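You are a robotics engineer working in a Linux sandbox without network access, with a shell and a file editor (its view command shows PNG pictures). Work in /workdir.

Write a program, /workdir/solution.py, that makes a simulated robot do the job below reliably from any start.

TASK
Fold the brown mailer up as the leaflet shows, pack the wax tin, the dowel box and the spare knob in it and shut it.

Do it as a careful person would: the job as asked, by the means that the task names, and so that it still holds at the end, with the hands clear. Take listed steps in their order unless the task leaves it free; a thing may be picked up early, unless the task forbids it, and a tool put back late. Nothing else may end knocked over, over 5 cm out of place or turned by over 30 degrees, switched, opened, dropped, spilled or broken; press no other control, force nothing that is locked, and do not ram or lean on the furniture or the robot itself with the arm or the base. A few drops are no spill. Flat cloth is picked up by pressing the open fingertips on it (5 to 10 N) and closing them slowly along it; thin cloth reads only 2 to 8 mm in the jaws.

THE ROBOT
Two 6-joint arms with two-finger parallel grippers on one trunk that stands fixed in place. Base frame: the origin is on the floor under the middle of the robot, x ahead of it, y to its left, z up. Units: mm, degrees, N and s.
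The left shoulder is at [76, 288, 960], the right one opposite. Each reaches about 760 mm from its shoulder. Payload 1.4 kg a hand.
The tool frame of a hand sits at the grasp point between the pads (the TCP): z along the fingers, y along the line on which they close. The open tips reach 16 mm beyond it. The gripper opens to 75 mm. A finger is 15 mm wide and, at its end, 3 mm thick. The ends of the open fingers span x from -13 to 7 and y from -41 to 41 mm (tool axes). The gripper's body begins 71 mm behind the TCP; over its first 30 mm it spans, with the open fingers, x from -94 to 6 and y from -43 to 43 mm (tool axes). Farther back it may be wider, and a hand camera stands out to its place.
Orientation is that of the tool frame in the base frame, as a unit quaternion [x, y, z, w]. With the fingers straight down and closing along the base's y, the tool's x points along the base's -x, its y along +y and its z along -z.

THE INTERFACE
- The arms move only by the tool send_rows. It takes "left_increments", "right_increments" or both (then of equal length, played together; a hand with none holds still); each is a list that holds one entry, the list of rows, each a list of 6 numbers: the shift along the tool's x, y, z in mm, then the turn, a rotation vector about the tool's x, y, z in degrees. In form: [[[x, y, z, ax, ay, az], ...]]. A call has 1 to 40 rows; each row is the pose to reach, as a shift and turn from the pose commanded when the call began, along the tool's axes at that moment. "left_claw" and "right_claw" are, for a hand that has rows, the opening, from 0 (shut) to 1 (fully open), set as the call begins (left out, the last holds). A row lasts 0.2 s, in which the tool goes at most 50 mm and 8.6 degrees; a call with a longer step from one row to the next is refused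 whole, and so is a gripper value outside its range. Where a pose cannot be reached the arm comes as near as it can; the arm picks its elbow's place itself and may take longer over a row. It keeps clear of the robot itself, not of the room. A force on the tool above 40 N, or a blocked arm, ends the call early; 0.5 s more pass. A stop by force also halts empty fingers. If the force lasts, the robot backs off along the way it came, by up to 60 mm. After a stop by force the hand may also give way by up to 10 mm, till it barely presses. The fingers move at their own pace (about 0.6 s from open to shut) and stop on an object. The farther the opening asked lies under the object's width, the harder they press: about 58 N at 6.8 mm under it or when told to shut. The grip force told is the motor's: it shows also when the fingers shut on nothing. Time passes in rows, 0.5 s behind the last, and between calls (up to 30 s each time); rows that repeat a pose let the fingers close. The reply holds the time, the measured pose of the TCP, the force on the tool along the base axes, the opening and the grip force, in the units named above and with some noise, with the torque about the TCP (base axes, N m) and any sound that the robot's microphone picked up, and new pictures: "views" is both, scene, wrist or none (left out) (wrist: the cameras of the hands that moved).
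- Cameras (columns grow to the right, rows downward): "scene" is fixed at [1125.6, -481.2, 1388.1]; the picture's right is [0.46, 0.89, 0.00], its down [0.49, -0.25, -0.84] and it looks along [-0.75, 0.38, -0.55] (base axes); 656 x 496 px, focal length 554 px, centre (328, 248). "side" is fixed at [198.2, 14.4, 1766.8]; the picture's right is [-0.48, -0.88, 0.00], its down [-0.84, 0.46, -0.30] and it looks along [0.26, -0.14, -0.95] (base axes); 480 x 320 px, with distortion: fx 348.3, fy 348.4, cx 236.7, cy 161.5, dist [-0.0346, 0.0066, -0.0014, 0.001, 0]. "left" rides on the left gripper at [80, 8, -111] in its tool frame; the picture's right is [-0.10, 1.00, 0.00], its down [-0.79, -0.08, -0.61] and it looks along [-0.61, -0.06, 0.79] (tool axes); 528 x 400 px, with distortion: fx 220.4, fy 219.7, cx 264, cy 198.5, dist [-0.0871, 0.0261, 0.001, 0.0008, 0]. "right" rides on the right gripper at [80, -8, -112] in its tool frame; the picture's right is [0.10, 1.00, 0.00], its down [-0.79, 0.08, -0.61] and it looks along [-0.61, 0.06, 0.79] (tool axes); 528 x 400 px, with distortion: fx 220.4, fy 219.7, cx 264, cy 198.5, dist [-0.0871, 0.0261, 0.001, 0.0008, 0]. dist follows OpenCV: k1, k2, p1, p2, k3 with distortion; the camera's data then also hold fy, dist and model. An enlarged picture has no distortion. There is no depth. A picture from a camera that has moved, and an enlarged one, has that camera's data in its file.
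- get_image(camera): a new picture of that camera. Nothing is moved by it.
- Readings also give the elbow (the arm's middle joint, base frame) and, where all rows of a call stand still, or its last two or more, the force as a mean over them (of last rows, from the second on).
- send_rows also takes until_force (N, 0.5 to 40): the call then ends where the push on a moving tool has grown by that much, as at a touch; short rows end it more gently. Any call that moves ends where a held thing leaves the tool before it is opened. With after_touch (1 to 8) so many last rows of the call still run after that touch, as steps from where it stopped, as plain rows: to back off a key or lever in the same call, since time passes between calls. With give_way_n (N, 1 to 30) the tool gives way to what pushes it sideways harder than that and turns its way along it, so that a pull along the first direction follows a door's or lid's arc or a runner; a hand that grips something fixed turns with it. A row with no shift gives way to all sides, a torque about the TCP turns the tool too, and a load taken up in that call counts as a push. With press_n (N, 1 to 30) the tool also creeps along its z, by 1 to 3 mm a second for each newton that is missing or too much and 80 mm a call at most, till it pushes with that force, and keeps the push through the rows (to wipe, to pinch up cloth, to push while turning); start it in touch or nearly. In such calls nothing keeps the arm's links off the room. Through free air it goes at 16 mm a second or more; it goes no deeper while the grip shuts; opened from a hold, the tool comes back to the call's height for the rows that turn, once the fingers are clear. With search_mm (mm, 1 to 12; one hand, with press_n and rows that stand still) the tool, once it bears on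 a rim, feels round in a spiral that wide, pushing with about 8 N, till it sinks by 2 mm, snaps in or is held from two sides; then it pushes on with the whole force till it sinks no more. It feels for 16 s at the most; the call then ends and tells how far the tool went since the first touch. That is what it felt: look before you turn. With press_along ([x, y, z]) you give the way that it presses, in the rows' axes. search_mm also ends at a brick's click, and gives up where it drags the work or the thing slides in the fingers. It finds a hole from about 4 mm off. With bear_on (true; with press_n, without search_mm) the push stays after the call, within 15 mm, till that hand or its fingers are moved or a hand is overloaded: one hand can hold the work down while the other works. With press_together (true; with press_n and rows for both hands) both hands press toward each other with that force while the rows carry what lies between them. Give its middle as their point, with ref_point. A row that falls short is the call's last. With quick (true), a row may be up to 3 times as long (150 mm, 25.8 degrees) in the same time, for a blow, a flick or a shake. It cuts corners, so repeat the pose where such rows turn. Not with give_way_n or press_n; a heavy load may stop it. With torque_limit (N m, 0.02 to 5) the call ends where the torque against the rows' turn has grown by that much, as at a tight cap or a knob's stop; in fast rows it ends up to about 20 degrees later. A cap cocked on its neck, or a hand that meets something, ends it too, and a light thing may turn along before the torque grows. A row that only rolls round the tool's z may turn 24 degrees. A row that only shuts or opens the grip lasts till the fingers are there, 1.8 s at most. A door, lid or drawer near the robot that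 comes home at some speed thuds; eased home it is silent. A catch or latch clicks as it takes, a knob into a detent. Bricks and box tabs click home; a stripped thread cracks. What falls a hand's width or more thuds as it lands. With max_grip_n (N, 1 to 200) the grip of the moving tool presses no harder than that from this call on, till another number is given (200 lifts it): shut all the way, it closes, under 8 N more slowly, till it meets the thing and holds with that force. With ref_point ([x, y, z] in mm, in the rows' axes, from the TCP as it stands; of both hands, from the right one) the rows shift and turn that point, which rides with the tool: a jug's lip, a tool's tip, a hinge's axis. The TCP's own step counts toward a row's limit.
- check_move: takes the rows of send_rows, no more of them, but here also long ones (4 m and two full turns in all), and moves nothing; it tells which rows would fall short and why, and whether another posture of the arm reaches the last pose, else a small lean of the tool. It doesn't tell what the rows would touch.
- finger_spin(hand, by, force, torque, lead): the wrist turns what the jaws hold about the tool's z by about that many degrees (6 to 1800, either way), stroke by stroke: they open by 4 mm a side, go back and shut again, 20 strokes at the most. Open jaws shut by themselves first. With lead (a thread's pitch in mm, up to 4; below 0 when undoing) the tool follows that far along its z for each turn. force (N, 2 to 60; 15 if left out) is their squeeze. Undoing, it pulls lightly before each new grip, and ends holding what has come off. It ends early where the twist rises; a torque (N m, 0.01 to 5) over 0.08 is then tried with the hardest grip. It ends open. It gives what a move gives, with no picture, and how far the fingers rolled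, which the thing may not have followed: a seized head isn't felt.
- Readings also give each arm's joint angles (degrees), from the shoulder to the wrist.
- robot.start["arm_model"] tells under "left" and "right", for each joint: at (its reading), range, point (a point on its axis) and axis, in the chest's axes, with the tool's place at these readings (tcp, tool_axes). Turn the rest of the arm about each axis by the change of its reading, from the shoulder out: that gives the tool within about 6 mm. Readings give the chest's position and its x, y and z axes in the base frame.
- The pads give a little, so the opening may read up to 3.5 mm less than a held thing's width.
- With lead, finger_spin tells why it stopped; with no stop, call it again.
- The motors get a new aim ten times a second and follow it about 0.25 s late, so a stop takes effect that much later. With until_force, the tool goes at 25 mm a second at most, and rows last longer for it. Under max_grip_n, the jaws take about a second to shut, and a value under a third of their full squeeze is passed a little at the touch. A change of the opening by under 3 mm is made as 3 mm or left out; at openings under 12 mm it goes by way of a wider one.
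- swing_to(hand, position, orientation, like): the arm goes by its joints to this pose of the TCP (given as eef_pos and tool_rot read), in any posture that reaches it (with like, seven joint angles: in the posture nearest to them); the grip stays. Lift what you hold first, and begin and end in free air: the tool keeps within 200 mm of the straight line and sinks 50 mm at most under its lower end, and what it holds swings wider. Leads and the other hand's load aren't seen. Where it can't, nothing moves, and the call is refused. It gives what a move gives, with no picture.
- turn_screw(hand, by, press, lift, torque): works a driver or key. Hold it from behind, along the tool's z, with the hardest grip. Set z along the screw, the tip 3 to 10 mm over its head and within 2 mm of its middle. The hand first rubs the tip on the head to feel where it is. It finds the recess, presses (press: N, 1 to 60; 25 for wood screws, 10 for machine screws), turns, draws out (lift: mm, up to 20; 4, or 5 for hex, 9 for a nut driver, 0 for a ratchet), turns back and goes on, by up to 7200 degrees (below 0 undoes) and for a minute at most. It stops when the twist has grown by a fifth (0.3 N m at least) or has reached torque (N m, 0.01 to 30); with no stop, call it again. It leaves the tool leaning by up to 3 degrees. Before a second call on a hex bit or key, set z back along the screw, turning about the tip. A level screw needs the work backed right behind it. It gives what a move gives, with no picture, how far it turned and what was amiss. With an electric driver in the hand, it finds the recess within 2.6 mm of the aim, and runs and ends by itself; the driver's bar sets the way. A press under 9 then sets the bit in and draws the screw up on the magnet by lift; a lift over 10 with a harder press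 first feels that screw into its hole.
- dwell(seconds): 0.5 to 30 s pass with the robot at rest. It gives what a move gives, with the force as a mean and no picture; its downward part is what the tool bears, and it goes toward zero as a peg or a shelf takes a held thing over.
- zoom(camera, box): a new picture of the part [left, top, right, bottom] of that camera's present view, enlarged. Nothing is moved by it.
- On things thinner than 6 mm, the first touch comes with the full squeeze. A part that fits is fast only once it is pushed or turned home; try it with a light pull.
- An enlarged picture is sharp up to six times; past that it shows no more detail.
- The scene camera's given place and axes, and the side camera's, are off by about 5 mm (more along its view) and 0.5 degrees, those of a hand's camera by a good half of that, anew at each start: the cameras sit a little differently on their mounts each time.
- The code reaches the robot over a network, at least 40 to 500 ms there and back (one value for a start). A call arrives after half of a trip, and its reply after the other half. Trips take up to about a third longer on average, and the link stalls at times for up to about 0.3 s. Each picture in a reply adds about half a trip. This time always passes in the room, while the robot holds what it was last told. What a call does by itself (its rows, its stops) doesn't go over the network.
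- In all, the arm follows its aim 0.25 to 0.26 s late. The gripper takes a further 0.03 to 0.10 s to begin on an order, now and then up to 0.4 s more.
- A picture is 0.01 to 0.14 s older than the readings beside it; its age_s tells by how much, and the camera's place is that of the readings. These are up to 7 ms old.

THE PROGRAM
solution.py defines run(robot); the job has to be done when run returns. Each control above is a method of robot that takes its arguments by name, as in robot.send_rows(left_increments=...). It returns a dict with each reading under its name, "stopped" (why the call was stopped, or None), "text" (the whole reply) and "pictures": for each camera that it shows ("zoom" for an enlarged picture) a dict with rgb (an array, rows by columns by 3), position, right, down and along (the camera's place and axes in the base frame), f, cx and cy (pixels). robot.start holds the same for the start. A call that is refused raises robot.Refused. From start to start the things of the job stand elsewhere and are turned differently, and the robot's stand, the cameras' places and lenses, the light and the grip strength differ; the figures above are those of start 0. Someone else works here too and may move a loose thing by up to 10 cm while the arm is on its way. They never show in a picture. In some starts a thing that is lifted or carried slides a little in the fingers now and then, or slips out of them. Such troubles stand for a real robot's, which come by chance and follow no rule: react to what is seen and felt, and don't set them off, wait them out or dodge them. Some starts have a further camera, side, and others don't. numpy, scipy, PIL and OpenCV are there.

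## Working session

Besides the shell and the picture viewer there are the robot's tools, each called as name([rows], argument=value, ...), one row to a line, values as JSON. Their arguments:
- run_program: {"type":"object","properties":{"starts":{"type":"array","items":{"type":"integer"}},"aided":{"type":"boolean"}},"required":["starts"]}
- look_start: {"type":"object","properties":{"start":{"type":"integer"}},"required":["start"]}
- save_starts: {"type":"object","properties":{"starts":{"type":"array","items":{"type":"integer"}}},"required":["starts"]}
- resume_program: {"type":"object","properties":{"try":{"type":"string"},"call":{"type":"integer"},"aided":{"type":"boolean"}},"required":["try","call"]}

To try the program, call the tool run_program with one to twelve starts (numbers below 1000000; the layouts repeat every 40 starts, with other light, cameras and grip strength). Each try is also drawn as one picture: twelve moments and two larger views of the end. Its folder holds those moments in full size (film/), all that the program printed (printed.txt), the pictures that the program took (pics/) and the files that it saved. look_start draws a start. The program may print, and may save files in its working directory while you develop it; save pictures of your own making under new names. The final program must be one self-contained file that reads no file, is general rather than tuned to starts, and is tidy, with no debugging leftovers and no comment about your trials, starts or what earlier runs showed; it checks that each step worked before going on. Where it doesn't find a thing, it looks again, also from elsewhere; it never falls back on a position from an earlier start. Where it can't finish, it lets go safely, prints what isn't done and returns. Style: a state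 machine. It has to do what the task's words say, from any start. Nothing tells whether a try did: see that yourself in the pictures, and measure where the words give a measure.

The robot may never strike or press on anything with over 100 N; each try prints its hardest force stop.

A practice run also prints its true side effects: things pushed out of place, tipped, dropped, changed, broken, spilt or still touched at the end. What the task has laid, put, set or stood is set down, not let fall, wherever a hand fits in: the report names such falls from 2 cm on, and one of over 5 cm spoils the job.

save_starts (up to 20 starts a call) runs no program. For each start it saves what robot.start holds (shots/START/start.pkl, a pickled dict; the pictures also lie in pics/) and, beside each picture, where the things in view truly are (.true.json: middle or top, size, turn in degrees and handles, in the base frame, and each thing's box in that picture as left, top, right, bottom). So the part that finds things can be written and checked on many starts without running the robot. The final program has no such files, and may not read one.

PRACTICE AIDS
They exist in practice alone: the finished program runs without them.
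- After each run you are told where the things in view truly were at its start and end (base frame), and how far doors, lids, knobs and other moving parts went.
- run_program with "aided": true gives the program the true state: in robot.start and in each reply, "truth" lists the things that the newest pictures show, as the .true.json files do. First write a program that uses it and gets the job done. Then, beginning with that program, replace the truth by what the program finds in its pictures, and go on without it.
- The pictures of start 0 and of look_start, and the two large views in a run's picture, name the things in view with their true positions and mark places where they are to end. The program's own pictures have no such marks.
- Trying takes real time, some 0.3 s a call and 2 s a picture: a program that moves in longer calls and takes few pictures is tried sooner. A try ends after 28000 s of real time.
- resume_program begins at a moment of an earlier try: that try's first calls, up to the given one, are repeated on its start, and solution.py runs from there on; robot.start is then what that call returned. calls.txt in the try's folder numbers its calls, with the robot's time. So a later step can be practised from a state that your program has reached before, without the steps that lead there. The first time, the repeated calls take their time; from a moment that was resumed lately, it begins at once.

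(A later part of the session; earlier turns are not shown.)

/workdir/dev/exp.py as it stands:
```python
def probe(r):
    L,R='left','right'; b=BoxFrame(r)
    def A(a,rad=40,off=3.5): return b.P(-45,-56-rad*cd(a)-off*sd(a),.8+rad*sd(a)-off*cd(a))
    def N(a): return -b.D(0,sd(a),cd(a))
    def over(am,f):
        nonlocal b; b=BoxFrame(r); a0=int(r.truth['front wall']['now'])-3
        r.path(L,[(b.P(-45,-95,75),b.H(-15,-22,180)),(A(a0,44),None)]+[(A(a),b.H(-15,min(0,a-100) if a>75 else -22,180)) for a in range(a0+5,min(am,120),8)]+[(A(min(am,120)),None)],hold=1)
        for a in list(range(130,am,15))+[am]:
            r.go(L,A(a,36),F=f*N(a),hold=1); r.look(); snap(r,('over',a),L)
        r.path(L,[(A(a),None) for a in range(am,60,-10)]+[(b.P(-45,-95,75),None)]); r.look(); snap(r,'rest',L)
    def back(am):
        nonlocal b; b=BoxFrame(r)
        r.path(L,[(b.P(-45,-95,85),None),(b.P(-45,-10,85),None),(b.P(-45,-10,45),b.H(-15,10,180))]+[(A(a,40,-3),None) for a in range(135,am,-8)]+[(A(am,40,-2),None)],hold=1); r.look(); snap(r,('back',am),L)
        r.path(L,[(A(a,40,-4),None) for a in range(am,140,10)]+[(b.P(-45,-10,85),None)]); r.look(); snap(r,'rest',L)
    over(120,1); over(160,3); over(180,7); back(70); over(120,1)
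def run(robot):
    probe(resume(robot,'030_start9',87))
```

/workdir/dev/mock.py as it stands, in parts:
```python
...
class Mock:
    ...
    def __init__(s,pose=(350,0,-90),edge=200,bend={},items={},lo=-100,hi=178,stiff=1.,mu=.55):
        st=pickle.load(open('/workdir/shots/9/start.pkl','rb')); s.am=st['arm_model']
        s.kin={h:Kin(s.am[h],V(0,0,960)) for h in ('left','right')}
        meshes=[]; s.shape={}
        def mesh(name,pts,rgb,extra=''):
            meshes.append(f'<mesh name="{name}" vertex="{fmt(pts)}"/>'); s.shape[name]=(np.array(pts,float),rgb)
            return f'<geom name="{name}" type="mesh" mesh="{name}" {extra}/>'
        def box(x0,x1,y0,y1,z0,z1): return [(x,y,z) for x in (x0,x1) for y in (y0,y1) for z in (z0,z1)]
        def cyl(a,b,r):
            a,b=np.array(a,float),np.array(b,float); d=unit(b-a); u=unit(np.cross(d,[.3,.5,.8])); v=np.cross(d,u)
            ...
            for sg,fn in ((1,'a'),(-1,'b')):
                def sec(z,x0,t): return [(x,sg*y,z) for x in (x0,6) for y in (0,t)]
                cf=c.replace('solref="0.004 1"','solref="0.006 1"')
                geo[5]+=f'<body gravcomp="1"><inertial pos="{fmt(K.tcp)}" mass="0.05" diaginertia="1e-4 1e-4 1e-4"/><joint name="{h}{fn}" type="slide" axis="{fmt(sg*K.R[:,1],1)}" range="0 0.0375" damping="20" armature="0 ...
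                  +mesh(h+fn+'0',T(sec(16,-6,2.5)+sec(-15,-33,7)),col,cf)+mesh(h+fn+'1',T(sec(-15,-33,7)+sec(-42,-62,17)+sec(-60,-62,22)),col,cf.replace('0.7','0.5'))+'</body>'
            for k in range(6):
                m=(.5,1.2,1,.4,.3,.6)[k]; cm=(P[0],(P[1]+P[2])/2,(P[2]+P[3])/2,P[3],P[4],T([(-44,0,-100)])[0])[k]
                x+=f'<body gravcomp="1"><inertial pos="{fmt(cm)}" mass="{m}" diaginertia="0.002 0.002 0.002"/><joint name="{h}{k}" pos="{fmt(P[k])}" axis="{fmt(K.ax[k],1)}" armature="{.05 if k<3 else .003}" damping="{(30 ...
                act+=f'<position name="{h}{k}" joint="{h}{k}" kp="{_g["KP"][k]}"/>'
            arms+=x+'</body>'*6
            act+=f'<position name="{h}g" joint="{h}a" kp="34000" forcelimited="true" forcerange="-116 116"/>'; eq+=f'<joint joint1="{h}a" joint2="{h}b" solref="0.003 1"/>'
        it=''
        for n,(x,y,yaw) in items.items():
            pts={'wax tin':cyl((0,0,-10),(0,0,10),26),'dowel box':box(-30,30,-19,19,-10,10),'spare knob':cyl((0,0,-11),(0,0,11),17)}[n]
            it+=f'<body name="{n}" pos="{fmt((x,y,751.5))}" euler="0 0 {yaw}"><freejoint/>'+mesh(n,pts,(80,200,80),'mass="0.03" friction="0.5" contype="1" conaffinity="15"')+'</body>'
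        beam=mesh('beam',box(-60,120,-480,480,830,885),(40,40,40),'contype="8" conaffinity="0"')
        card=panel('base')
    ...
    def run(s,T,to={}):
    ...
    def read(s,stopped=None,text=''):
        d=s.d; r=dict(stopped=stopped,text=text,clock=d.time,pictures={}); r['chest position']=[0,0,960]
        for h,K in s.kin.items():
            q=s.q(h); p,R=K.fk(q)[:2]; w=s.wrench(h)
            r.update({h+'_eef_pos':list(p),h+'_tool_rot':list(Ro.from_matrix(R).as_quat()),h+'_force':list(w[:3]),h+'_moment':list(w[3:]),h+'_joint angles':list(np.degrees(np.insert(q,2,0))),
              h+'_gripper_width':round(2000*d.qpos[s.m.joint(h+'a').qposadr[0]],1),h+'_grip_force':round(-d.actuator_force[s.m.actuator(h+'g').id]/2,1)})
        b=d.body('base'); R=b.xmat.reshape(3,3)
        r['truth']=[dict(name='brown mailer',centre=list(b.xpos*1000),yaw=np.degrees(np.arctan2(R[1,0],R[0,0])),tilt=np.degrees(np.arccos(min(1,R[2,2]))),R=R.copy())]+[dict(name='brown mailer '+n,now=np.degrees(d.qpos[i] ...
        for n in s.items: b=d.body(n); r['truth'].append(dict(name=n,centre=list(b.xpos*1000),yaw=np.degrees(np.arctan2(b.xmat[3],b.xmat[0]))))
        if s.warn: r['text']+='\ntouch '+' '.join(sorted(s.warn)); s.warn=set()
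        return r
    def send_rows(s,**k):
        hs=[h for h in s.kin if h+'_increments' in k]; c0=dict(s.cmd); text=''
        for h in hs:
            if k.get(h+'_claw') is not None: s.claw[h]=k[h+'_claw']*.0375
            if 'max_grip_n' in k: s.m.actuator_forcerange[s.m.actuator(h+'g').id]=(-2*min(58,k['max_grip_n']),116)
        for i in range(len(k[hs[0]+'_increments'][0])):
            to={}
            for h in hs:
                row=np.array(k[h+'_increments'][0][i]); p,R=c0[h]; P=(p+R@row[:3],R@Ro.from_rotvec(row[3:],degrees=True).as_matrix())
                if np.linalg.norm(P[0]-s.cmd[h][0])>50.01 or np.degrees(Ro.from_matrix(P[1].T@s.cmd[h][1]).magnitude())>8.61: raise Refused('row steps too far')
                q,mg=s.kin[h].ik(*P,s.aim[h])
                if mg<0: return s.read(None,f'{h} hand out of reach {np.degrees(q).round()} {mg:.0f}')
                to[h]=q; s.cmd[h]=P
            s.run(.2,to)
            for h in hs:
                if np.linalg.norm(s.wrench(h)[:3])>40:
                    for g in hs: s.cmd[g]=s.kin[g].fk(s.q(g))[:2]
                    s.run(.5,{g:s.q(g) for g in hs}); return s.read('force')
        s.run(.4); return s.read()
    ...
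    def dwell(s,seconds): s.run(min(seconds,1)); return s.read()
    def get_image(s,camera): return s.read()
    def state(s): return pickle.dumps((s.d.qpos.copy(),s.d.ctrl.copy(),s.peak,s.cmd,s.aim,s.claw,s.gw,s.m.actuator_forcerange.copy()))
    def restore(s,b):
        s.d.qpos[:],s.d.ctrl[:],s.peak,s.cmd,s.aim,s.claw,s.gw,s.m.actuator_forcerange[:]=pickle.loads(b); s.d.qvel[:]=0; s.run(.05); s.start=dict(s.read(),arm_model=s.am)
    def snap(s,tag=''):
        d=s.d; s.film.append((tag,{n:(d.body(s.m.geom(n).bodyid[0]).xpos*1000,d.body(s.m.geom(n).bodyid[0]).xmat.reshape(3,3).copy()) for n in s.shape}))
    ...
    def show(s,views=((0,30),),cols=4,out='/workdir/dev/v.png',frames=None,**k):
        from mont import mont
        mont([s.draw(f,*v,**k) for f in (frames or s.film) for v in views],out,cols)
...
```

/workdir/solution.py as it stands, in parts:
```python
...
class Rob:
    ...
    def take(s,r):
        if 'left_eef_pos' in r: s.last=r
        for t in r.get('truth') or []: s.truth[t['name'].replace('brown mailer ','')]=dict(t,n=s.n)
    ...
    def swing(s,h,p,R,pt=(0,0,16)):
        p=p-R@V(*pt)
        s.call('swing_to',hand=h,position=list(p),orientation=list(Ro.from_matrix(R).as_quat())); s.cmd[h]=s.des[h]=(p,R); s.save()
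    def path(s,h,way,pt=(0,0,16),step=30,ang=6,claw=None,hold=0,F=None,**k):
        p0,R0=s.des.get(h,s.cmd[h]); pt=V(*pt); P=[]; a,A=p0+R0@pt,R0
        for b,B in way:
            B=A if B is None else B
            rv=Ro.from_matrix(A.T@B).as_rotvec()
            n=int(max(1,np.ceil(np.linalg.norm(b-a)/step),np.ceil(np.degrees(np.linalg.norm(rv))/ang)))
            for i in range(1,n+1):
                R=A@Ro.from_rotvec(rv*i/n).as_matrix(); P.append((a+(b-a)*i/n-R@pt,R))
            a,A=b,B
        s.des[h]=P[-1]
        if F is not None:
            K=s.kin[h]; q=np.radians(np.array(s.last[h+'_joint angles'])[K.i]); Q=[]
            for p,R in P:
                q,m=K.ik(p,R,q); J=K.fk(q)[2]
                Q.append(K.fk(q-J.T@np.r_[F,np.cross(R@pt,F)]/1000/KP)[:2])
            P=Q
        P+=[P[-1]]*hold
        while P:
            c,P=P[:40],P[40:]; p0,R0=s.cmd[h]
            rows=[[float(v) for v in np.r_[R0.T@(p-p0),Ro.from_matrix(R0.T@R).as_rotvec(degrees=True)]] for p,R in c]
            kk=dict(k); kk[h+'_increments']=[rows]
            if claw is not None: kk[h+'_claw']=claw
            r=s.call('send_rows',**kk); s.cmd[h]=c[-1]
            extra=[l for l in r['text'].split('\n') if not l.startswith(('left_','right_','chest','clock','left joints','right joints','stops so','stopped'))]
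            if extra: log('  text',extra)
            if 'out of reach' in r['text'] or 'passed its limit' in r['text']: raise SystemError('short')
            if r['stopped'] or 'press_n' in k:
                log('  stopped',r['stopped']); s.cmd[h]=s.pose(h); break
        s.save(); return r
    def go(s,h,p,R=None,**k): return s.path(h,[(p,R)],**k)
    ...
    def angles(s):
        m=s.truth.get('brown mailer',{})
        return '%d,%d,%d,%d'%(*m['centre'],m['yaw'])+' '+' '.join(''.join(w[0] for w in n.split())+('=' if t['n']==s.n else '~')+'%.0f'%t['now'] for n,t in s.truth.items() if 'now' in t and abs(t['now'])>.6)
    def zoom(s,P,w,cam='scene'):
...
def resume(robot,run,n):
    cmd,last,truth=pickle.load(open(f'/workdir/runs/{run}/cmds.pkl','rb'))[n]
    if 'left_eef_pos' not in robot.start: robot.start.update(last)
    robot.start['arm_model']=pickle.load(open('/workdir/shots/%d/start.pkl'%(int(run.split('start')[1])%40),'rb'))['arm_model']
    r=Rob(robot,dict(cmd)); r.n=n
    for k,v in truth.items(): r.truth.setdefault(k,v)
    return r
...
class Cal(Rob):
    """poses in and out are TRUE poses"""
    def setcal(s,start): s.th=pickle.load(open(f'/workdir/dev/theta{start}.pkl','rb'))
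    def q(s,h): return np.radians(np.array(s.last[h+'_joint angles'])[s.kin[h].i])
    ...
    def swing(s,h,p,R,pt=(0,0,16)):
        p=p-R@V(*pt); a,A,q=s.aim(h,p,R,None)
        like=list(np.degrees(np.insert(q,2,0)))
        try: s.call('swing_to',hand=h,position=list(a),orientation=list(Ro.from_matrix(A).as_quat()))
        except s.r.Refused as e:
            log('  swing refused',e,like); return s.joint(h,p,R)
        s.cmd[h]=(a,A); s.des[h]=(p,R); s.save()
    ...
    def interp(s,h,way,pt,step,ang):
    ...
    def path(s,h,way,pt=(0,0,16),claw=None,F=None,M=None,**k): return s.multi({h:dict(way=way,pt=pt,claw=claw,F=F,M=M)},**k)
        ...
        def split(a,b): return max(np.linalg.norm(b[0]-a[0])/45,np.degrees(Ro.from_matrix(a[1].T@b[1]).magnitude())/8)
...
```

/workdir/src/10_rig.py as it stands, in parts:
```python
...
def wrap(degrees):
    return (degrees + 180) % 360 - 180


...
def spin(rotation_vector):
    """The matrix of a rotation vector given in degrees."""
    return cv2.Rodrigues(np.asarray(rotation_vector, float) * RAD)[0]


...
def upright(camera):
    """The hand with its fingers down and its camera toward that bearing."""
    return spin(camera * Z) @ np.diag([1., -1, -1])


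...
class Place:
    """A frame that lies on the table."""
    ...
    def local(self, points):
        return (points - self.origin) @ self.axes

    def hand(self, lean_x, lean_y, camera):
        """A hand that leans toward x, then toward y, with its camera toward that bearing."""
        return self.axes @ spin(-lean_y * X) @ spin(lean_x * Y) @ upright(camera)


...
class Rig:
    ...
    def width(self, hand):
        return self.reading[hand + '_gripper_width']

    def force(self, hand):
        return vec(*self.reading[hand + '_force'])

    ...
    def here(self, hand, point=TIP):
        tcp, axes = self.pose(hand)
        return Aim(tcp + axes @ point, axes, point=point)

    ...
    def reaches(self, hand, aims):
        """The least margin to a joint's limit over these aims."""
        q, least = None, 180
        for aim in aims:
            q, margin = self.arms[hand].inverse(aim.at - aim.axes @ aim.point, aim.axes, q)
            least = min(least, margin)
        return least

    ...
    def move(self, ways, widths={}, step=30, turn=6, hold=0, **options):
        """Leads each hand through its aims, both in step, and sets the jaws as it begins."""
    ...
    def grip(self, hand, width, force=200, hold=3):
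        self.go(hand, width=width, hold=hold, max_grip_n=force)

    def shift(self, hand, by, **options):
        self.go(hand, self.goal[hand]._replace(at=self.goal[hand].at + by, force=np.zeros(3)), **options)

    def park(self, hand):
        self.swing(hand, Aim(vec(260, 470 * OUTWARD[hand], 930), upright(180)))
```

```bash
cd /workdir
cat > src/30_steps.py <<'E'


# ------------------------------------------------------------------ folding

PRY_X = 30  # where along the front wall the first fold is made
GRIP_DEPTH = 28  # how far from its crease the fingertips hold the front wall


def side_of(box, hand):
    """The sign of the mailer's x on this hand's side of the robot."""
    return 1 if box.axes[1, 0] * OUTWARD[hand] > 0 else -1


def bearing(side, degrees):
    """A bearing that is given for the mailer's +x side, mirrored to this side."""
    return degrees if side > 0 else 180 - degrees


def on_front(box, x, angle, side, lean=0, crease=(-56, .8), force=np.zeros(3), depth=GRIP_DEPTH):
    """The hand in the plane of the front wall, when that stands at this angle."""
    return Aim(box.at(x, crease[0] - depth * cos(angle), crease[1] + depth * sin(angle)),
               box.hand(side * lean, angle - 90, bearing(side, 0)), force)


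def back_off(rig, hand, by, width=None):
    """Draws the fingers back along their own line."""
    rig.shift(hand, -by * rig.goal[hand].axes[:, 2], width=width)


def take_front(rig, hand, box, x, angle, lean=0):
    """Pinches the standing front wall from above."""
    hold = on_front(box, x, angle, side_of(box, hand), lean)
    above = hold._replace(at=hold.at - 60 * hold.axes[:, 2])
    rig.swing(hand, above._replace(at=above.at + 50 * Z))
    rig.go(hand, above, hold, width=45)
    rig.grip(hand, 0)


def let_go(rig, hand, width=25):
    rig.go(hand, rig.goal[hand]._replace(force=np.zeros(3)), width=width, hold=2)
    back_off(rig, hand, 60)


def press_down(rig, hand, at, axes, width, force=14):
    rig.swing(hand, Aim(at + 90 * Z, axes))
    rig.go(hand, Aim(at + 8 * Z, axes), Aim(at, axes), Aim(at, axes, force * Z), width=width)


def lift_off(rig, hand, height=90):
    rig.go(hand, rig.goal[hand]._replace(force=np.zeros(3)),
           rig.goal[hand]._replace(at=rig.goal[hand].at + height * Z, force=np.zeros(3)))


def push_front_up(rig, hand, box):
    """One finger holds the base down while the other pushes the half raised wall over."""
    side = side_of(box, hand)
    tilted = lambda lean: box.hand(0, lean, bearing(side, 0))
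    press_down(rig, hand, box.at(side * PRY_X, -74, .8), tilted(0), OPEN, 21)
    rig.grip(hand, 0, force=7, hold=5)
    inner = vec(0, -side * rig.width(hand) / 2, 16)
    pivot = rig.here(hand, inner).at * vec(1, 1, 0) + box.at(0, 0, 1.6) * Z
    rig.go(hand, *[Aim(pivot, tilted(lean), 24 * Z, inner) for lean in (2, 40)], turn=4, hold=2)
    rig.go(hand, Aim(box.at(side * PRY_X, -60, 28), tilted(10)), width=60)
    lift_off(rig, hand, 60)


def fold_walls(rig, hand, box, angle):
    """Creases the front wall well over, then tips the base over the back wall and down again."""
    side, helper = side_of(box, hand), OTHER[hand]
    x = side * PRY_X
    take_front(rig, hand, box, x, angle)
    rig.go(hand, *[on_front(box, x, a, side, force=3 * Z) for a in range(80, 151, 10)], hold=1)
    rig.go(hand, *[on_front(box, x, a, side) for a in range(140, 79, -10)])

    def tipped(base, wall, press=0., slide=0.):
        crease = 56 - 112 * cos(base) - slide, .8 + 112 * sin(base)
        return on_front(box, x, wall, side, crease=crease, force=press * Z)

    press_down(rig, helper, box.at(-side * 62, 84, 1.6), box.hand(-side * 25, 30, bearing(-side, 0)), 0, 16)
    rig.go(hand, tipped(15, 80), tipped(30, 80), tipped(45, 82), tipped(60, 88, 2), tipped(75, 95, 6))
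    back_off(rig, helper, 60)
    rig.park(helper)
    rig.go(hand, tipped(90, 103, 7), tipped(105, 113, 7), tipped(120, 123, 6, 2), tipped(135, 133, 6, 6),
           tipped(150, 142, 6, 12), hold=1)
    rig.go(hand, *[tipped(base, wall, 0, 12) for base, wall in (
        (135, 133), (120, 123), (100, 110), (80, 100), (60, 95), (40, 95), (20, 95), (0, 100))])
    rig.go(hand, tipped(0, 90, 0, 12))
    return Place(*box.at(0, -12)[:2], box.yaw)


def carry(rig, hand, box, to):
    """Slides the mailer by the held front wall to another place."""
    aim = rig.goal[hand]
    at, axes = box.local(aim.at), box.axes.T @ aim.axes
    turn = wrap(to.yaw - box.yaw)
    way = []
    for share in np.linspace(0, 1, 2 + int(abs(turn) / 10))[1:]:
        now = Place(*(box.origin + (to.origin - box.origin) * share)[:2], box.yaw + turn * share)
        way.append(Aim(now.at(*at), now.axes @ axes))
    rig.go(hand, *way, step=20)
    return to


def fold_ears(rig, hand, box, walls):
    """Pushes the two ears on this hand's side round, while the other hand holds the blank."""
    side, helper = side_of(box, hand), OTHER[hand]
    press_down(rig, helper, box.at(-side * 124, -5, 1.6), box.hand(-side * 12, 0, bearing(-side, 0)), 50)

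    def behind_ear(end, angle, pose, reach=38, gap=5):
        wall = walls[end]
        hinge = vec(side * 93.4, end * (56 + 14 * cos(wall)), 14 * sin(wall))
        inward = vec(0, -end * sin(wall), cos(wall))
        along = side * cos(angle) * X + sin(angle) * inward
        behind = side * sin(angle) * X - cos(angle) * inward
        at = (hinge + reach * along + gap * behind) * vec(1, 1, 0) + 14 * Z
        return Aim(box.at(*at), box.hand(side * pose[0], pose[1], bearing(side, pose[2])))

    poses = {-1: [(-35, (36, -12, 0)), (60, (38, -5, 0)), (155, (30, 8, 0))],
             1: [(-35, (45, 0, -90)), (70, (45, -8, -80)), (155, (25, -22, -15))]}
    for end, keys in poses.items():
        pose_at = lambda angle: [np.interp(angle, [key[0] for key in keys], [key[1][k] for key in keys]) for k in range(3)]
        way = [behind_ear(end, angle, pose_at(angle)) for angle in range(-35, 156, 10)]
        beside = way[0].at + box.along(side * 45, 0)
        rig.swing(hand, way[0]._replace(at=beside + 80 * Z))
        rig.go(hand, way[0]._replace(at=beside), *way, width=0, hold=1)
        rig.go(hand, *way[-2:-8:-1], way[-7]._replace(at=way[-7].at + box.along(side * 70, 0, 90)))
    lift_off(rig, helper)


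def roll_side(rig, hand, box, front):
    """Raises the side panel on this hand's side, rolls it over the ears and pinches it home."""
    side, helper = side_of(box, hand), OTHER[hand]
    take_front(rig, helper, box, -side * 45, front, lean=25)
    level = on_front(box, -side * 45, 90, -side, 25)
    edge, roll = box.at(-side * 95.7, 0), spin(box.along(0, -side * 9))
    rig.go(helper, level, Aim(edge + roll @ (level.at - edge), roll @ level.axes))
    pose = lambda outward, forward: box.hand(side * outward, -forward, bearing(side, -90))

    def under(outer, rolled, axes, reach=35):
        parts = (54.1, outer), (4.8, outer + rolled / 2), (reach, outer + rolled), (4, outer + rolled - 90)
        return Aim(box.at(side * (95.7 + sum(size * cos(angle) for size, angle in parts)), -8,
                          sum(size * sin(angle) for size, angle in parts)), axes)

    rig.swing(hand, Aim(box.at(side * 240, -8, 90), pose(42, 0)))
    rig.go(hand, Aim(box.at(side * 235, -8, 12), pose(42, 0)), Aim(box.at(side * 183, -8, 12), pose(42, 0)), width=0)
    rig.move({hand: [under(22, 6, pose(42, 0))], helper: [level]})
    rig.go(helper, level._replace(force=10 * Z))
    rig.go(hand, under(35, 12, pose(42, 5)), under(50, 20, pose(38, 15)), under(65, 25, pose(28, 22)),
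           under(78, 28, pose(15, 25)))
    rig.go(hand, width=OPEN, hold=3)
    astride = lambda x, z: Aim(box.at(side * x, -5, z), pose(0, 25))
    rig.go(hand, astride(97, 74), astride(93, 60), astride(93, 25), step=12)
    rig.grip(hand, 0, hold=5)
    rig.go(hand, astride(93, 25), width=16, hold=2)
    rig.go(hand, astride(93, 10))
    rig.grip(hand, 0)
    let_go(rig, hand, 40)
    let_go(rig, helper)
E
cat > dev/aid.py <<'E'


# ================= dev overlay
import sys, pickle, os
np.set_printoptions(precision=1, suppress=True, linewidth=220)
MOCK = 'mujoco' in sys.modules
LOG = sys.stdout if MOCK else open('log.txt', 'w')
def log(*a): print(*a, file=LOG, flush=True)
SHORT = lambda n: ''.join(w[0] for w in n.split()) if ' ' in n else n
class Dev:
    n = 0; truth = {}; saved = {}; quiet = False; extra = {}; side = True; said = {}
_call, _play = Rig.call, Rig.play
def take(r):
    for t in r.get('truth') or []: Dev.truth[t['name'].replace('brown mailer ', '')] = dict(t, n=Dev.n)
def call(s, control, **k):
    r = _call(s, control, **k); Dev.n += 1; take(r)
    if control == 'send_rows':
        x = [l for l in r['text'].split('\n') if l and not l.startswith(('left_', 'right_', 'chest', 'clock', 'left joints', 'right joints', 'stops so', 'stopped'))]
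        if x or r['stopped']: log('   text', r['stopped'] or '', *x)
    save(s); return r
def save(s):
    if MOCK: return
    Dev.saved[Dev.n] = pickle.dumps((s.sent, {h: tuple(g) for h, g in s.goal.items()}, {k: v for k, v in s.reading.items() if k not in ('pictures', 'text', 'truth')}, Dev.truth, {h: a.errors for h, a in s.arms.items()}, Dev.extra))
    with open('state.pkl', 'ab') as f: pickle.dump((Dev.n, Dev.saved[Dev.n]), f)
def state(full=False):
    m = Dev.truth.get('brown mailer'); out = '%d,%d,%d,%d' % (*m['centre'], m['yaw']) if m else ''
    for n, t in Dev.truth.items():
        if 'now' in t and (abs(t['now']-Dev.said.get(n, 0)) > 1.5 or full and abs(t['now']) > 1.5):
            out += ' %s%s%.0f' % (SHORT(n), '=' if t['n'] == Dev.n else '~', t['now']); Dev.said[n] = t['now']
    return out
def play(s, rows, o):
    f = sys._getframe(1)
    while f.f_code.co_name in ('move', 'go', 'grip', 'shift', 'swing', 'park', 'press_down', 'lift_off', 'back_off', 'let_go', 'take_front'): last = f.f_code.co_name; f = f.f_back
    tag = '%s.%s' % (f.f_code.co_name[:10], last)
    try: _play(s, rows, o)
    finally:
        if not MOCK and Dev.side and last not in ('swing', 'park'): s.call('get_image', camera=Dev.side if isinstance(Dev.side, str) else 'side')
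        if not Dev.quiet and last not in ('swing', 'park'):
            log(Dev.n, tag, *['%s w%.0f e%s F%s' % (h[0], s.width(h), (s.here(h, s.goal[h].point).at-s.goal[h].at).round().astype(int), s.force(h).round().astype(int)) for h in rows], state())
            if MOCK: s.robot.snap('%d %s' % (Dev.n, tag))
Rig.call, Rig.play = call, play
def true_box(): m = Dev.truth['brown mailer']; return Place(*m['centre'][:2], m['yaw'])
def hinge(n): return Dev.truth[n]['now']
def peek(rig, *cams):
    for c in cams or ('side', 'scene'): rig.call('get_image', camera=c)
    log(Dev.n, 'LOOK', state(True)); return true_box()
def zoom(rig, P, w, cam='scene'):
    if MOCK: return
    p = rig.call('get_image', camera=cam)['pictures'][cam]; d = P-p['position']; z = d@p['along']; H, W = p['rgb'].shape[:2]
    u = p['f']*d@p['right']/z+p['cx']; v = p['f']*d@p['down']/z+p['cy']; h = w*p['f']/z/2
    rig.call('zoom', camera=cam, box=[int(max(0, u-h)), int(max(0, v-.75*h)), int(min(W, u+h)), int(min(H, v+.75*h))])
def begin(robot, start=None):
    take(robot.start); rig = Rig(robot)
    if start is not None:
        for h, e in pickle.load(open(f'/workdir/dev/theta{start}.pkl', 'rb')).items(): rig.arms[h].errors = e
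    return rig
def resume(robot, run, n):
    with open(f'/workdir/runs/{run}/state.pkl', 'rb') as f:
        while True:
            try: k, b = pickle.load(f)
            except EOFError: break
            if k == n: got = b
    sent, goal, reading, Dev.truth, errors, Dev.extra = pickle.loads(got); Dev.n = n
    if 'left_eef_pos' not in robot.start: robot.start.update(reading)
    robot.start['arm_model'] = pickle.load(open('/workdir/shots/%d/start.pkl' % (int(run.split('start')[1]) % 40), 'rb'))['arm_model']
    rig = Rig(robot); take(robot.start); rig.sent, rig.goal = sent, {h: Aim(*g) for h, g in goal.items()}
    for h in errors: rig.arms[h].errors = errors[h]
    return rig
def guard(f):
    def g(robot):
        try: f(robot)
        except Exception as e:
            import traceback; log(''.join('%s:%d ' % (t.name, t.lineno) for t in traceback.extract_tb(e.__traceback__)), repr(e))
    return g
E
cat > dev/mk.sh <<'E'
cd /workdir; (cat src/*.py dev/aid.py dev/exp.py; echo "run=guard(run)") > solution.py; mkdir -p dev/old; cp dev/exp.py dev/old/exp_$(ls -d runs/* | sort -V | tail -1 | cut -c6-8)_next.py
E
cat > dev/mk.py <<'E'
"""from mk import * : mock + sources + overlay; stage(name, f) runs f from the saved previous stage"""
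import sys,glob,pickle; sys.path.insert(0,'/workdir/dev')
from mock import Mock
exec(compile(''.join(open(f).read() for f in sorted(glob.glob('/workdir/src/*.py'))+['/workdir/dev/aid.py']),'all','exec'))
def keep(rig,name): pickle.dump((rig.robot.state(),rig.sent,{h:tuple(g) for h,g in rig.goal.items()}),open(f'/workdir/dev/st_{name}.pkl','wb'))
def load(name,**k):
    robot=Mock(**k); b,sent,goal=pickle.load(open(f'/workdir/dev/st_{name}.pkl','rb')); robot.restore(b); rig=begin(robot); rig.sent=sent; rig.goal={h:Aim(*g) for h,g in goal.items()}; state(); return rig
E
cat > dev/m1.py <<'E'
from mk import *
robot=Mock((400,0,90),edge=160,bend={'front wall':23}); rig=begin(robot)
try:
    push_front_up(rig,LEFT,true_box()); box=peek(rig)
    box=fold_walls(rig,LEFT,box,hinge('front wall')); log(box.origin); peek(rig)
    box=carry(rig,LEFT,box,Place(330,30,-125)); let_go(rig,LEFT); rig.park(LEFT); box=peek(rig)
    take_front(rig,RIGHT,box,45,hinge('front wall')); box=carry(rig,RIGHT,box,Place(385,0,-90)); let_go(rig,RIGHT); peek(rig); keep(rig,'walls')
finally: robot.show(((60,20),),4,frames=[f for f in robot.film if 'fold_w' in f[0]][2:10])
E
python3 dev/m1.py
```

```text
1 push_front.press_down l w75 e[0 0 0] F[-33  26 -10] 399,0,740,89 fw=22
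2 push_front.press_down l w75 e[-1 -1  0] F[ 3 -1 22] 399,0,740,90
3 push_front.grip l w65 e[-3 -1  0] F[ 3 -1 22] 399,0,740,89 fw=25
4 push_front.go l w40 e[ 0 -1 -5] F[ 7  0 14] 394,0,740,90 fw=79
5 push_front.go l w60 e[0 0 0] F[-4  2  0] 374,0,740,90 fw=41
6 push_front.lift_off l w60 e[0 0 0] F[-1  1 -1] 374,0,740,90
8 LOOK 374,0,740,90 fw=41Traceback (most recent call last):
  File "/workdir/dev/m1.py", line 5, in <module>
    box=fold_walls(rig,LEFT,box,hinge('front wall')); log(box.origin); peek(rig)
  File "all", line 362, in fold_walls
  File "all", line 325, in take_front
  File "all", line 221, in swing
  File "all", line 160, in command
mk.Trouble: a hand cannot reach [509.  30. 860.]
```

```bash
cd /workdir; python3 - <<'E'
s=open('src/30_steps.py').read()
s=s.replace("""    rig.go(hand, *[Aim(pivot, tilted(lean), 24 * Z, inner) for lean in (2, 40)], turn=4, hold=2)
    rig.go(hand, Aim(box.at(side * PRY_X, -60, 28), tilted(10)), width=60)
""","""    rig.go(hand, *[Aim(pivot, tilted(lean), 24 * Z, inner) for lean in (2, 25)], turn=4)
    rig.go(hand, Aim(box.at(side * PRY_X, -57, 2), tilted(35), 10 * Z), max_grip_n=20, width=0, hold=3)
    rig.go(hand, Aim(box.at(side * PRY_X, -57, 3), tilted(0)))
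    rig.go(hand, Aim(box.at(side * PRY_X, -62, 20), tilted(-10)), width=40)
""")
s=s.replace("hold = on_front(box, x, angle, side_of(box, hand), lean)","hold = on_front(box, x, max(angle, 72), side_of(box, hand), lean)")
open('src/30_steps.py','w').write(s)
E
python3 dev/m1.py
```

```text
1 push_front.press_down l w75 e[0 0 0] F[-33  26 -10] 399,0,740,89 fw=22
2 push_front.press_down l w75 e[-1 -1  0] F[ 3 -1 22] 399,0,740,90
3 push_front.grip l w65 e[-3 -1  0] F[ 3 -1 22] 399,0,740,89 fw=25
4 push_front.go l w53 e[-2  0 -2] F[ 3 -1 19] 399,0,740,89 fw=64
   text  touch front_wall|lefta1
5 push_front.go l w12 e[ 3 -1 12] F[-1 -1  3] 403,0,741,89 fw=112
   text  touch front_wall|lefta1 front_wall|leftb1
6 push_front.go l w1 e[ 6 -1  4] F[-3  3  5] 406,0,740,89 fw=91Traceback (most recent call last):
  File "/workdir/dev/m1.py", line 4, in <module>
    push_front_up(rig,LEFT,true_box()); box=peek(rig)
    ~~~~~~~~~~~~~^^^^^^^^^^^^^^^^^^^^^
  File "all", line 356, in push_front_up
  File "all", line 282, in go
  File "all", line 248, in move
  File "all", line 160, in command
mk.Trouble: a hand cannot reach [465.  30. 776.]
```

```bash
cd /workdir; cat >> dev/mk.py <<'E'
class Dry(Rig):
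    """collects aims only"""
    def __init__(s):
        st=pickle.load(open('/workdir/shots/9/start.pkl','rb')); s.arms={h:Arm(st['arm_model'][h],vec(0,0,960)) for h in HANDS}; s.goal={}; s.aims={h:[] for h in HANDS}
    def move(s,ways,widths={},**k):
        for h,w in ways.items(): s.aims[h]+=w; s.goal[h]=w[-1]
    def swing(s,h,a): s.move({h:[a]})
    def park(s,h): pass
    def width(s,h): return 60
    def here(s,h,point=TIP): g=s.goal[h]; return Aim(g.at+g.axes@(point-g.point),g.axes,point=point)
def margins(f,box):
    d=Dry(); f(d,box); out=[]
    for h in HANDS:
        m=[(d.reaches(h,[a]),i) for i,a in enumerate(d.aims[h])] or [(99,0)]; out.append('%3.0f@%-2d'%min(m))
    return ' '.join(out)
E
cat > dev/t8.py <<'E'
from mk import *
def f(d,box): push_front_up(d,LEFT,box); fold_walls(d,LEFT,box,70)
for yaw in (60,75,90,105,120):
    print('yaw',yaw)
    for y in (0,80,160,240): print('%4d'%y,' | '.join(margins(f,Place(c,y,yaw)) for c in (340,370,400,430)))
E
python3 dev/t8.py
```

```text
yaw 60
   0 -99@12  42@4  | -99@9   43@4  | -99@0   44@4  | -99@0   46@4 
  80 -99@12  52@4  | -99@12  53@4  | -99@12  55@4  | -99@9   56@4 
 160 -58@40  48@0  | -27@40  50@0  | -99@12  51@0  | -99@12  52@0 
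 240 -62@39 -99@0  | -53@40 -99@0  | -47@40 -99@0  | -99@12 -99@0 
yaw 75
   0 -99@12  25@4  | -99@11  26@4  | -99@0   28@4  | -99@0   31@4 
  80 -99@12  44@4  | -99@12  45@4  | -99@12  47@4  | -99@9   49@4 
 160  -7@23  58@4  | -14@12  60@4  | -99@12  61@4  | -99@12  63@4 
 240 -25@23  54@0  | -54@40  55@0  | -27@40  55@0  | -99@12  54@2 
yaw 90
   0 -99@12  12@4  | -99@12  14@4  | -99@9   18@4  | -99@0   22@4 
  80 -11@12  29@4  | -99@12  31@4  | -99@12  34@4  | -99@11  38@4 
 160  -1@12  49@4  | -10@12  51@4  | -99@12  53@4  | -99@12  56@4 
 240 -16@23  66@4  |  -6@23  67@2  | -17@12  65@2  | -99@12  63@2 
yaw 105
   0 -99@12   7@4  | -99@12  12@4  | -99@11  17@4  | -99@0   23@4 
  80  -2@12  21@4  | -15@12  25@4  | -99@12  29@4  | -99@12  34@4 
 160   3@12  39@4  |  -4@12  42@4  | -99@12  45@4  | -99@12  50@4 
 240   4@12  59@4  |  -2@12  61@4  | -12@12  65@4  | -99@12  66@2 
yaw 120
   0  -2@40  13@4  | -99@12  20@4  | -99@12  20@4  | -99@9   17@4 
  80   7@12  22@4  |   0@12  28@4  | -17@12  34@4  | -99@12  31@4 
 160   9@12  37@4  |   3@12  41@4  |  -6@12  44@4  | -99@12  41@4 
 240   8@12  54@4  |   2@12  53@4  |  -6@12  50@4  | -99@12  48@4 
```

```bash
cd /workdir; python3 - <<'E'
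s=open('src/30_steps.py').read()
a=s.index("def take_front"); b=s.index("def let_go")
s=s[:a]+'''def take_front(rig, hand, box, x, angle, lean=0):
    """Pinches the standing front wall from above and sets it upright."""
    held = on_front(box, x, 90, side_of(box, hand), lean)
    astride = held._replace(at=held.at + box.along(0, -36 * cos(angle), -GRIP_DEPTH * (1 - sin(angle))))
    above = astride._replace(at=astride.at - 60 * astride.axes[:, 2])
    rig.swing(hand, above._replace(at=above.at + 20 * Z))
    rig.go(hand, above, astride, width=50)
    rig.grip(hand, 0)
    rig.go(hand, held)


'''+s[b:]
s=s.replace("for a in range(80, 151, 10)]","for a in range(100, 151, 10)]").replace("range(140, 79, -10)","range(140, 89, -10)")
s=s.replace("tipped(15, 80), tipped(30, 80), tipped(45, 82), tipped(60, 88, 2), tipped(75, 95, 6)","tipped(15, 90), tipped(30, 90), tipped(45, 90), tipped(60, 92, 2), tipped(75, 96, 6)")
s=s.replace("""    rig.go(hand, Aim(box.at(side * PRY_X, -62, 20), tilted(-10)), width=40)
""","""    rig.go(hand, Aim(box.at(side * PRY_X, -62, 20), tilted(0)), width=45)
""")
open('src/30_steps.py','w').write(s)
E
sed -i 's/for yaw in (60,75,90,105,120)/for yaw in (90,105,120,135)/; s/(0,80,160,240)/(60,120,180,240)/' dev/t8.py; python3 dev/t8.py
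```

```text
yaw 90
  60  26@12  25@4  |  22@12  27@4  |  16@12  30@4  |   6@12  34@4 
 120  23@22  39@4  |  21@38  41@4  |  19@38  43@4  |  16@12  47@4 
 180   4@22  54@4  |   8@38  56@4  |   4@38  58@4  |   3@38  61@4 
 240 -16@22  66@4  |  -6@22  67@2  | -10@38  65@2  | -11@38  63@2 
yaw 105
  60  27@12  17@4  |  23@12  21@4  |  18@12  26@4  |  10@12  31@4 
 120  31@12  30@4  |  28@12  33@4  |  23@12  37@4  |  18@12  42@4 
 180  21@22  43@4  |  25@22  46@4  |  27@12  50@4  |  22@12  54@4 
 240   6@22  59@4  |  11@22  61@4  |  13@38  65@4  |  12@38  66@2 
yaw 120
  60  13@38  20@4  |  17@38  25@4  |  20@12  31@4  |  14@12  28@4 
 120  24@38  29@4  |  28@38  34@4  |  25@12  40@4  |  20@12  37@4 
 180  30@22  41@4  |  32@12  45@4  |  28@12  46@4  |  23@12  43@4 
 240  20@22  54@4  |  24@22  53@4  |  29@12  50@4  |  25@12  48@4 
yaw 135
  60 -12@38  12@4  | -12@38   9@4  | -11@38   6@4  | -13@38   4@4 
 120   5@38  23@4  |   7@38  20@4  |   9@38  16@4  |  10@38  14@4 
 180  17@38  31@4  |  20@38  27@4  |  22@38  24@4  |  25@38  21@4 
 240  27@38  36@4  |  30@22  33@4  |  30@12  30@4  |  26@12  27@4 
```

```bash
cd /workdir; sed -i 's/Mock((400,0,90)/Mock((400,110,100)/' dev/m1.py; python3 dev/m1.py
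```

```text
1 push_front.press_down l w75 e[0 0 0] F[-3  2  0] 400,109,740,100 fw=22
2 push_front.press_down l w75 e[ 0 -1  0] F[ 2  0 22] 399,109,740,100
3 push_front.grip l w65 e[-3 -1  0] F[ 1  0 21] 399,110,740,99 fw=25
4 push_front.go l w43 e[-1 -2 -3] F[ 2  0 18] 389,106,740,100 fw=55
   text force
5 push_front.go l w36 e[0 0 0] F[-7 -1 13] 391,107,740,99 fw=77Traceback (most recent call last):
  File "/workdir/dev/m1.py", line 4, in <module>
    push_front_up(rig,LEFT,true_box()); box=peek(rig)
    ~~~~~~~~~~~~~^^^^^^^^^^^^^^^^^^^^^
  File "all", line 356, in push_front_up
  File "all", line 282, in go
  File "all", line 255, in move
  File "all", line 488, in play
  File "all", line 279, in play
mk.Trouble: a move was stopped (force)
```

View /workdir/dev/v.png

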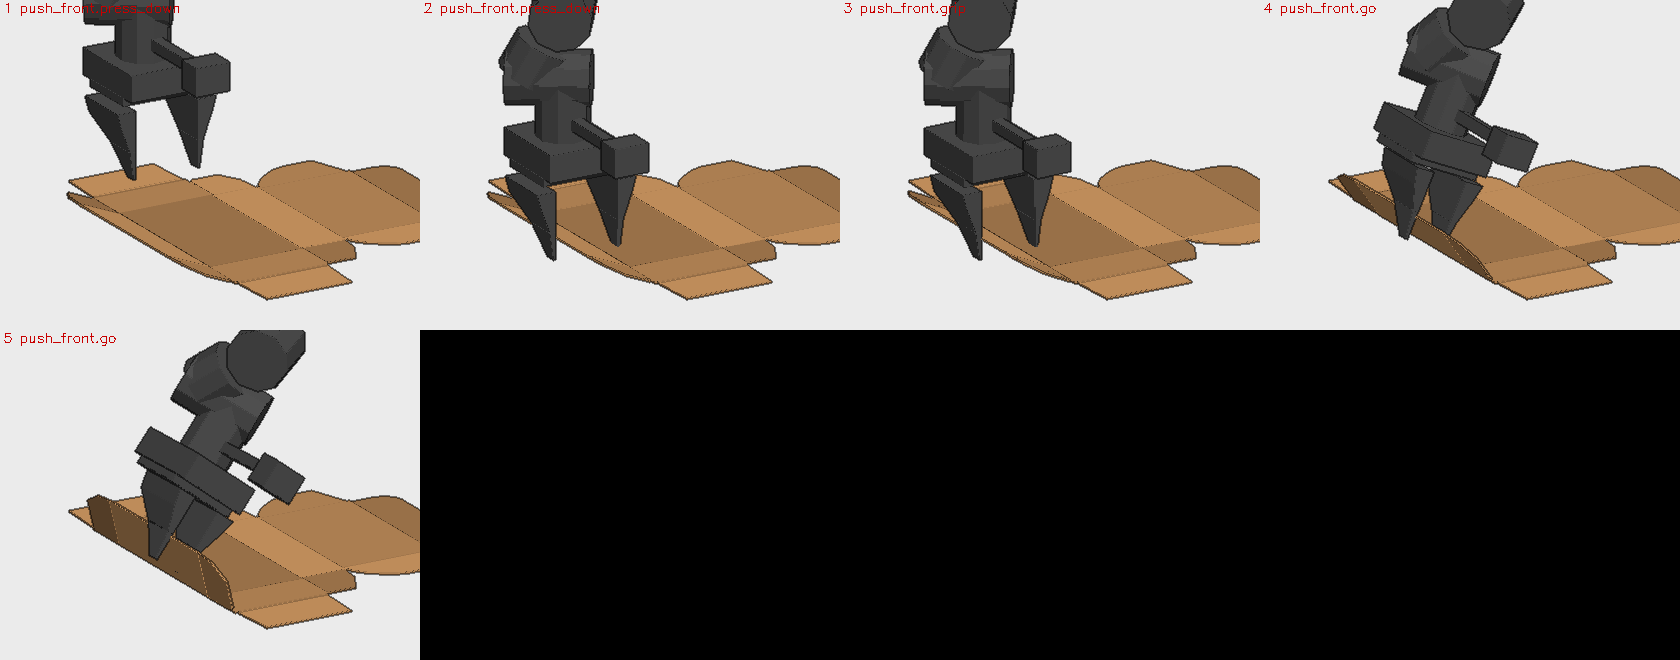

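```bash
cd /workdir; python3 - <<'E'
s=open('src/30_steps.py').read()
a=s.index("    rig.go(hand, Aim(box.at(side * PRY_X, -57, 2)"); b=s.index("def fold_walls")
s=s[:a]+'''    rig.go(hand, Aim(pivot, tilted(38), 24 * Z, inner), max_grip_n=16, width=0, turn=4, hold=4)
    tip = rig.here(hand).at
    rig.go(hand, Aim(tip + 3 * Z, tilted(38)), Aim(tip + 3 * Z, tilted(0)))
    rig.go(hand, Aim(tip + box.along(0, -6, 20), tilted(0)), width=45)
    lift_off(rig, hand, 50)


'''+s[b:]
open('src/30_steps.py','w').write(s)
E
python3 dev/m1.py
```

```text
1 push_front.press_down l w75 e[0 0 0] F[-3  2  0] 400,109,740,100 fw=22
2 push_front.press_down l w75 e[ 0 -1  0] F[ 2  0 22] 399,109,740,100
3 push_front.grip l w65 e[-3 -1  0] F[ 1  0 21] 399,110,740,99 fw=25
4 push_front.go l w43 e[-1 -2 -3] F[ 2  0 18] 389,106,740,100 fw=55
   text  touch front_wall|lefta1 front_wall|leftb1
5 push_front.go l w1 e[-19  -4 -13] F[-1 -1 17] 394,107,740,99 fw=123
   text  touch front_wall|lefta1 front_wall|leftb1
6 push_front.go l w1 e[-1 -1  0] F[-3  1  1] 390,105,741,100 fw=89
7 push_front.go l w45 e[0 0 0] F[-1  0 -1] 384,104,740,99 fw=67
8 push_front.lift_off l w45 e[0 0 0] F[ 0  0 -1] 384,104,740,99
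10 LOOK 384,104,740,99 fw=67
11 fold_walls.take_front l w45 e[0 0 0] F[ 0  0 -1] 384,104,740,99
12 fold_walls.take_front l w50 e[0 0 0] F[0 0 1] 384,104,740,99
13 fold_walls.take_front l w1 e[-7  1  2] F[-5 -1  5] 391,107,740,99 fw=88
14 fold_walls.take_front l w1 e[-1  1  0] F[ 3 -1  0] 383,105,741,100
15 fold_walls.go l w1 e[ 0 -1  0] F[2 0 5] 382,104,740,99 fw=149 rfe=-10 lfe=-10
16 fold_walls.go l w1 e[ 1 -1  0] F[-3  1  0] 385,104,741,99 fw=89 rfe=0 lfe=0
17 fold_walls.press_down r w75 e[0 0 0] F[ 0 -2  1] 384,104,742,99
18 fold_walls.press_down r w-0 e[1 1 3] F[-5 -4 26] 385,104,742,99
19 fold_walls.go l w1 e[ 3 -1 -3] F[ 1  1 -2] 345,97,794,99 fw=22 bw=75
20 fold_walls.back_off r w0 e[0 0 0] F[ 2  1 -1] 323,90,801,100 fw=40 bw=45 lid=7
   text force touch beam|leftbody
22 fold_walls.go l w1 e[0 0 0] F[-1 -3  0] 211,68,782,97 fw=93 bw=37 lid=-4Traceback (most recent call last):
  File "/workdir/dev/m1.py", line 5, in <module>
    box=fold_walls(rig,LEFT,box,hinge('front wall')); log(box.origin); peek(rig)
  File "all", line 379, in fold_walls
  File "all", line 282, in go
  File "all", line 255, in move
  File "all", line 489, in play
  File "all", line 279, in play
mk.Trouble: a move was stopped (force)
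```

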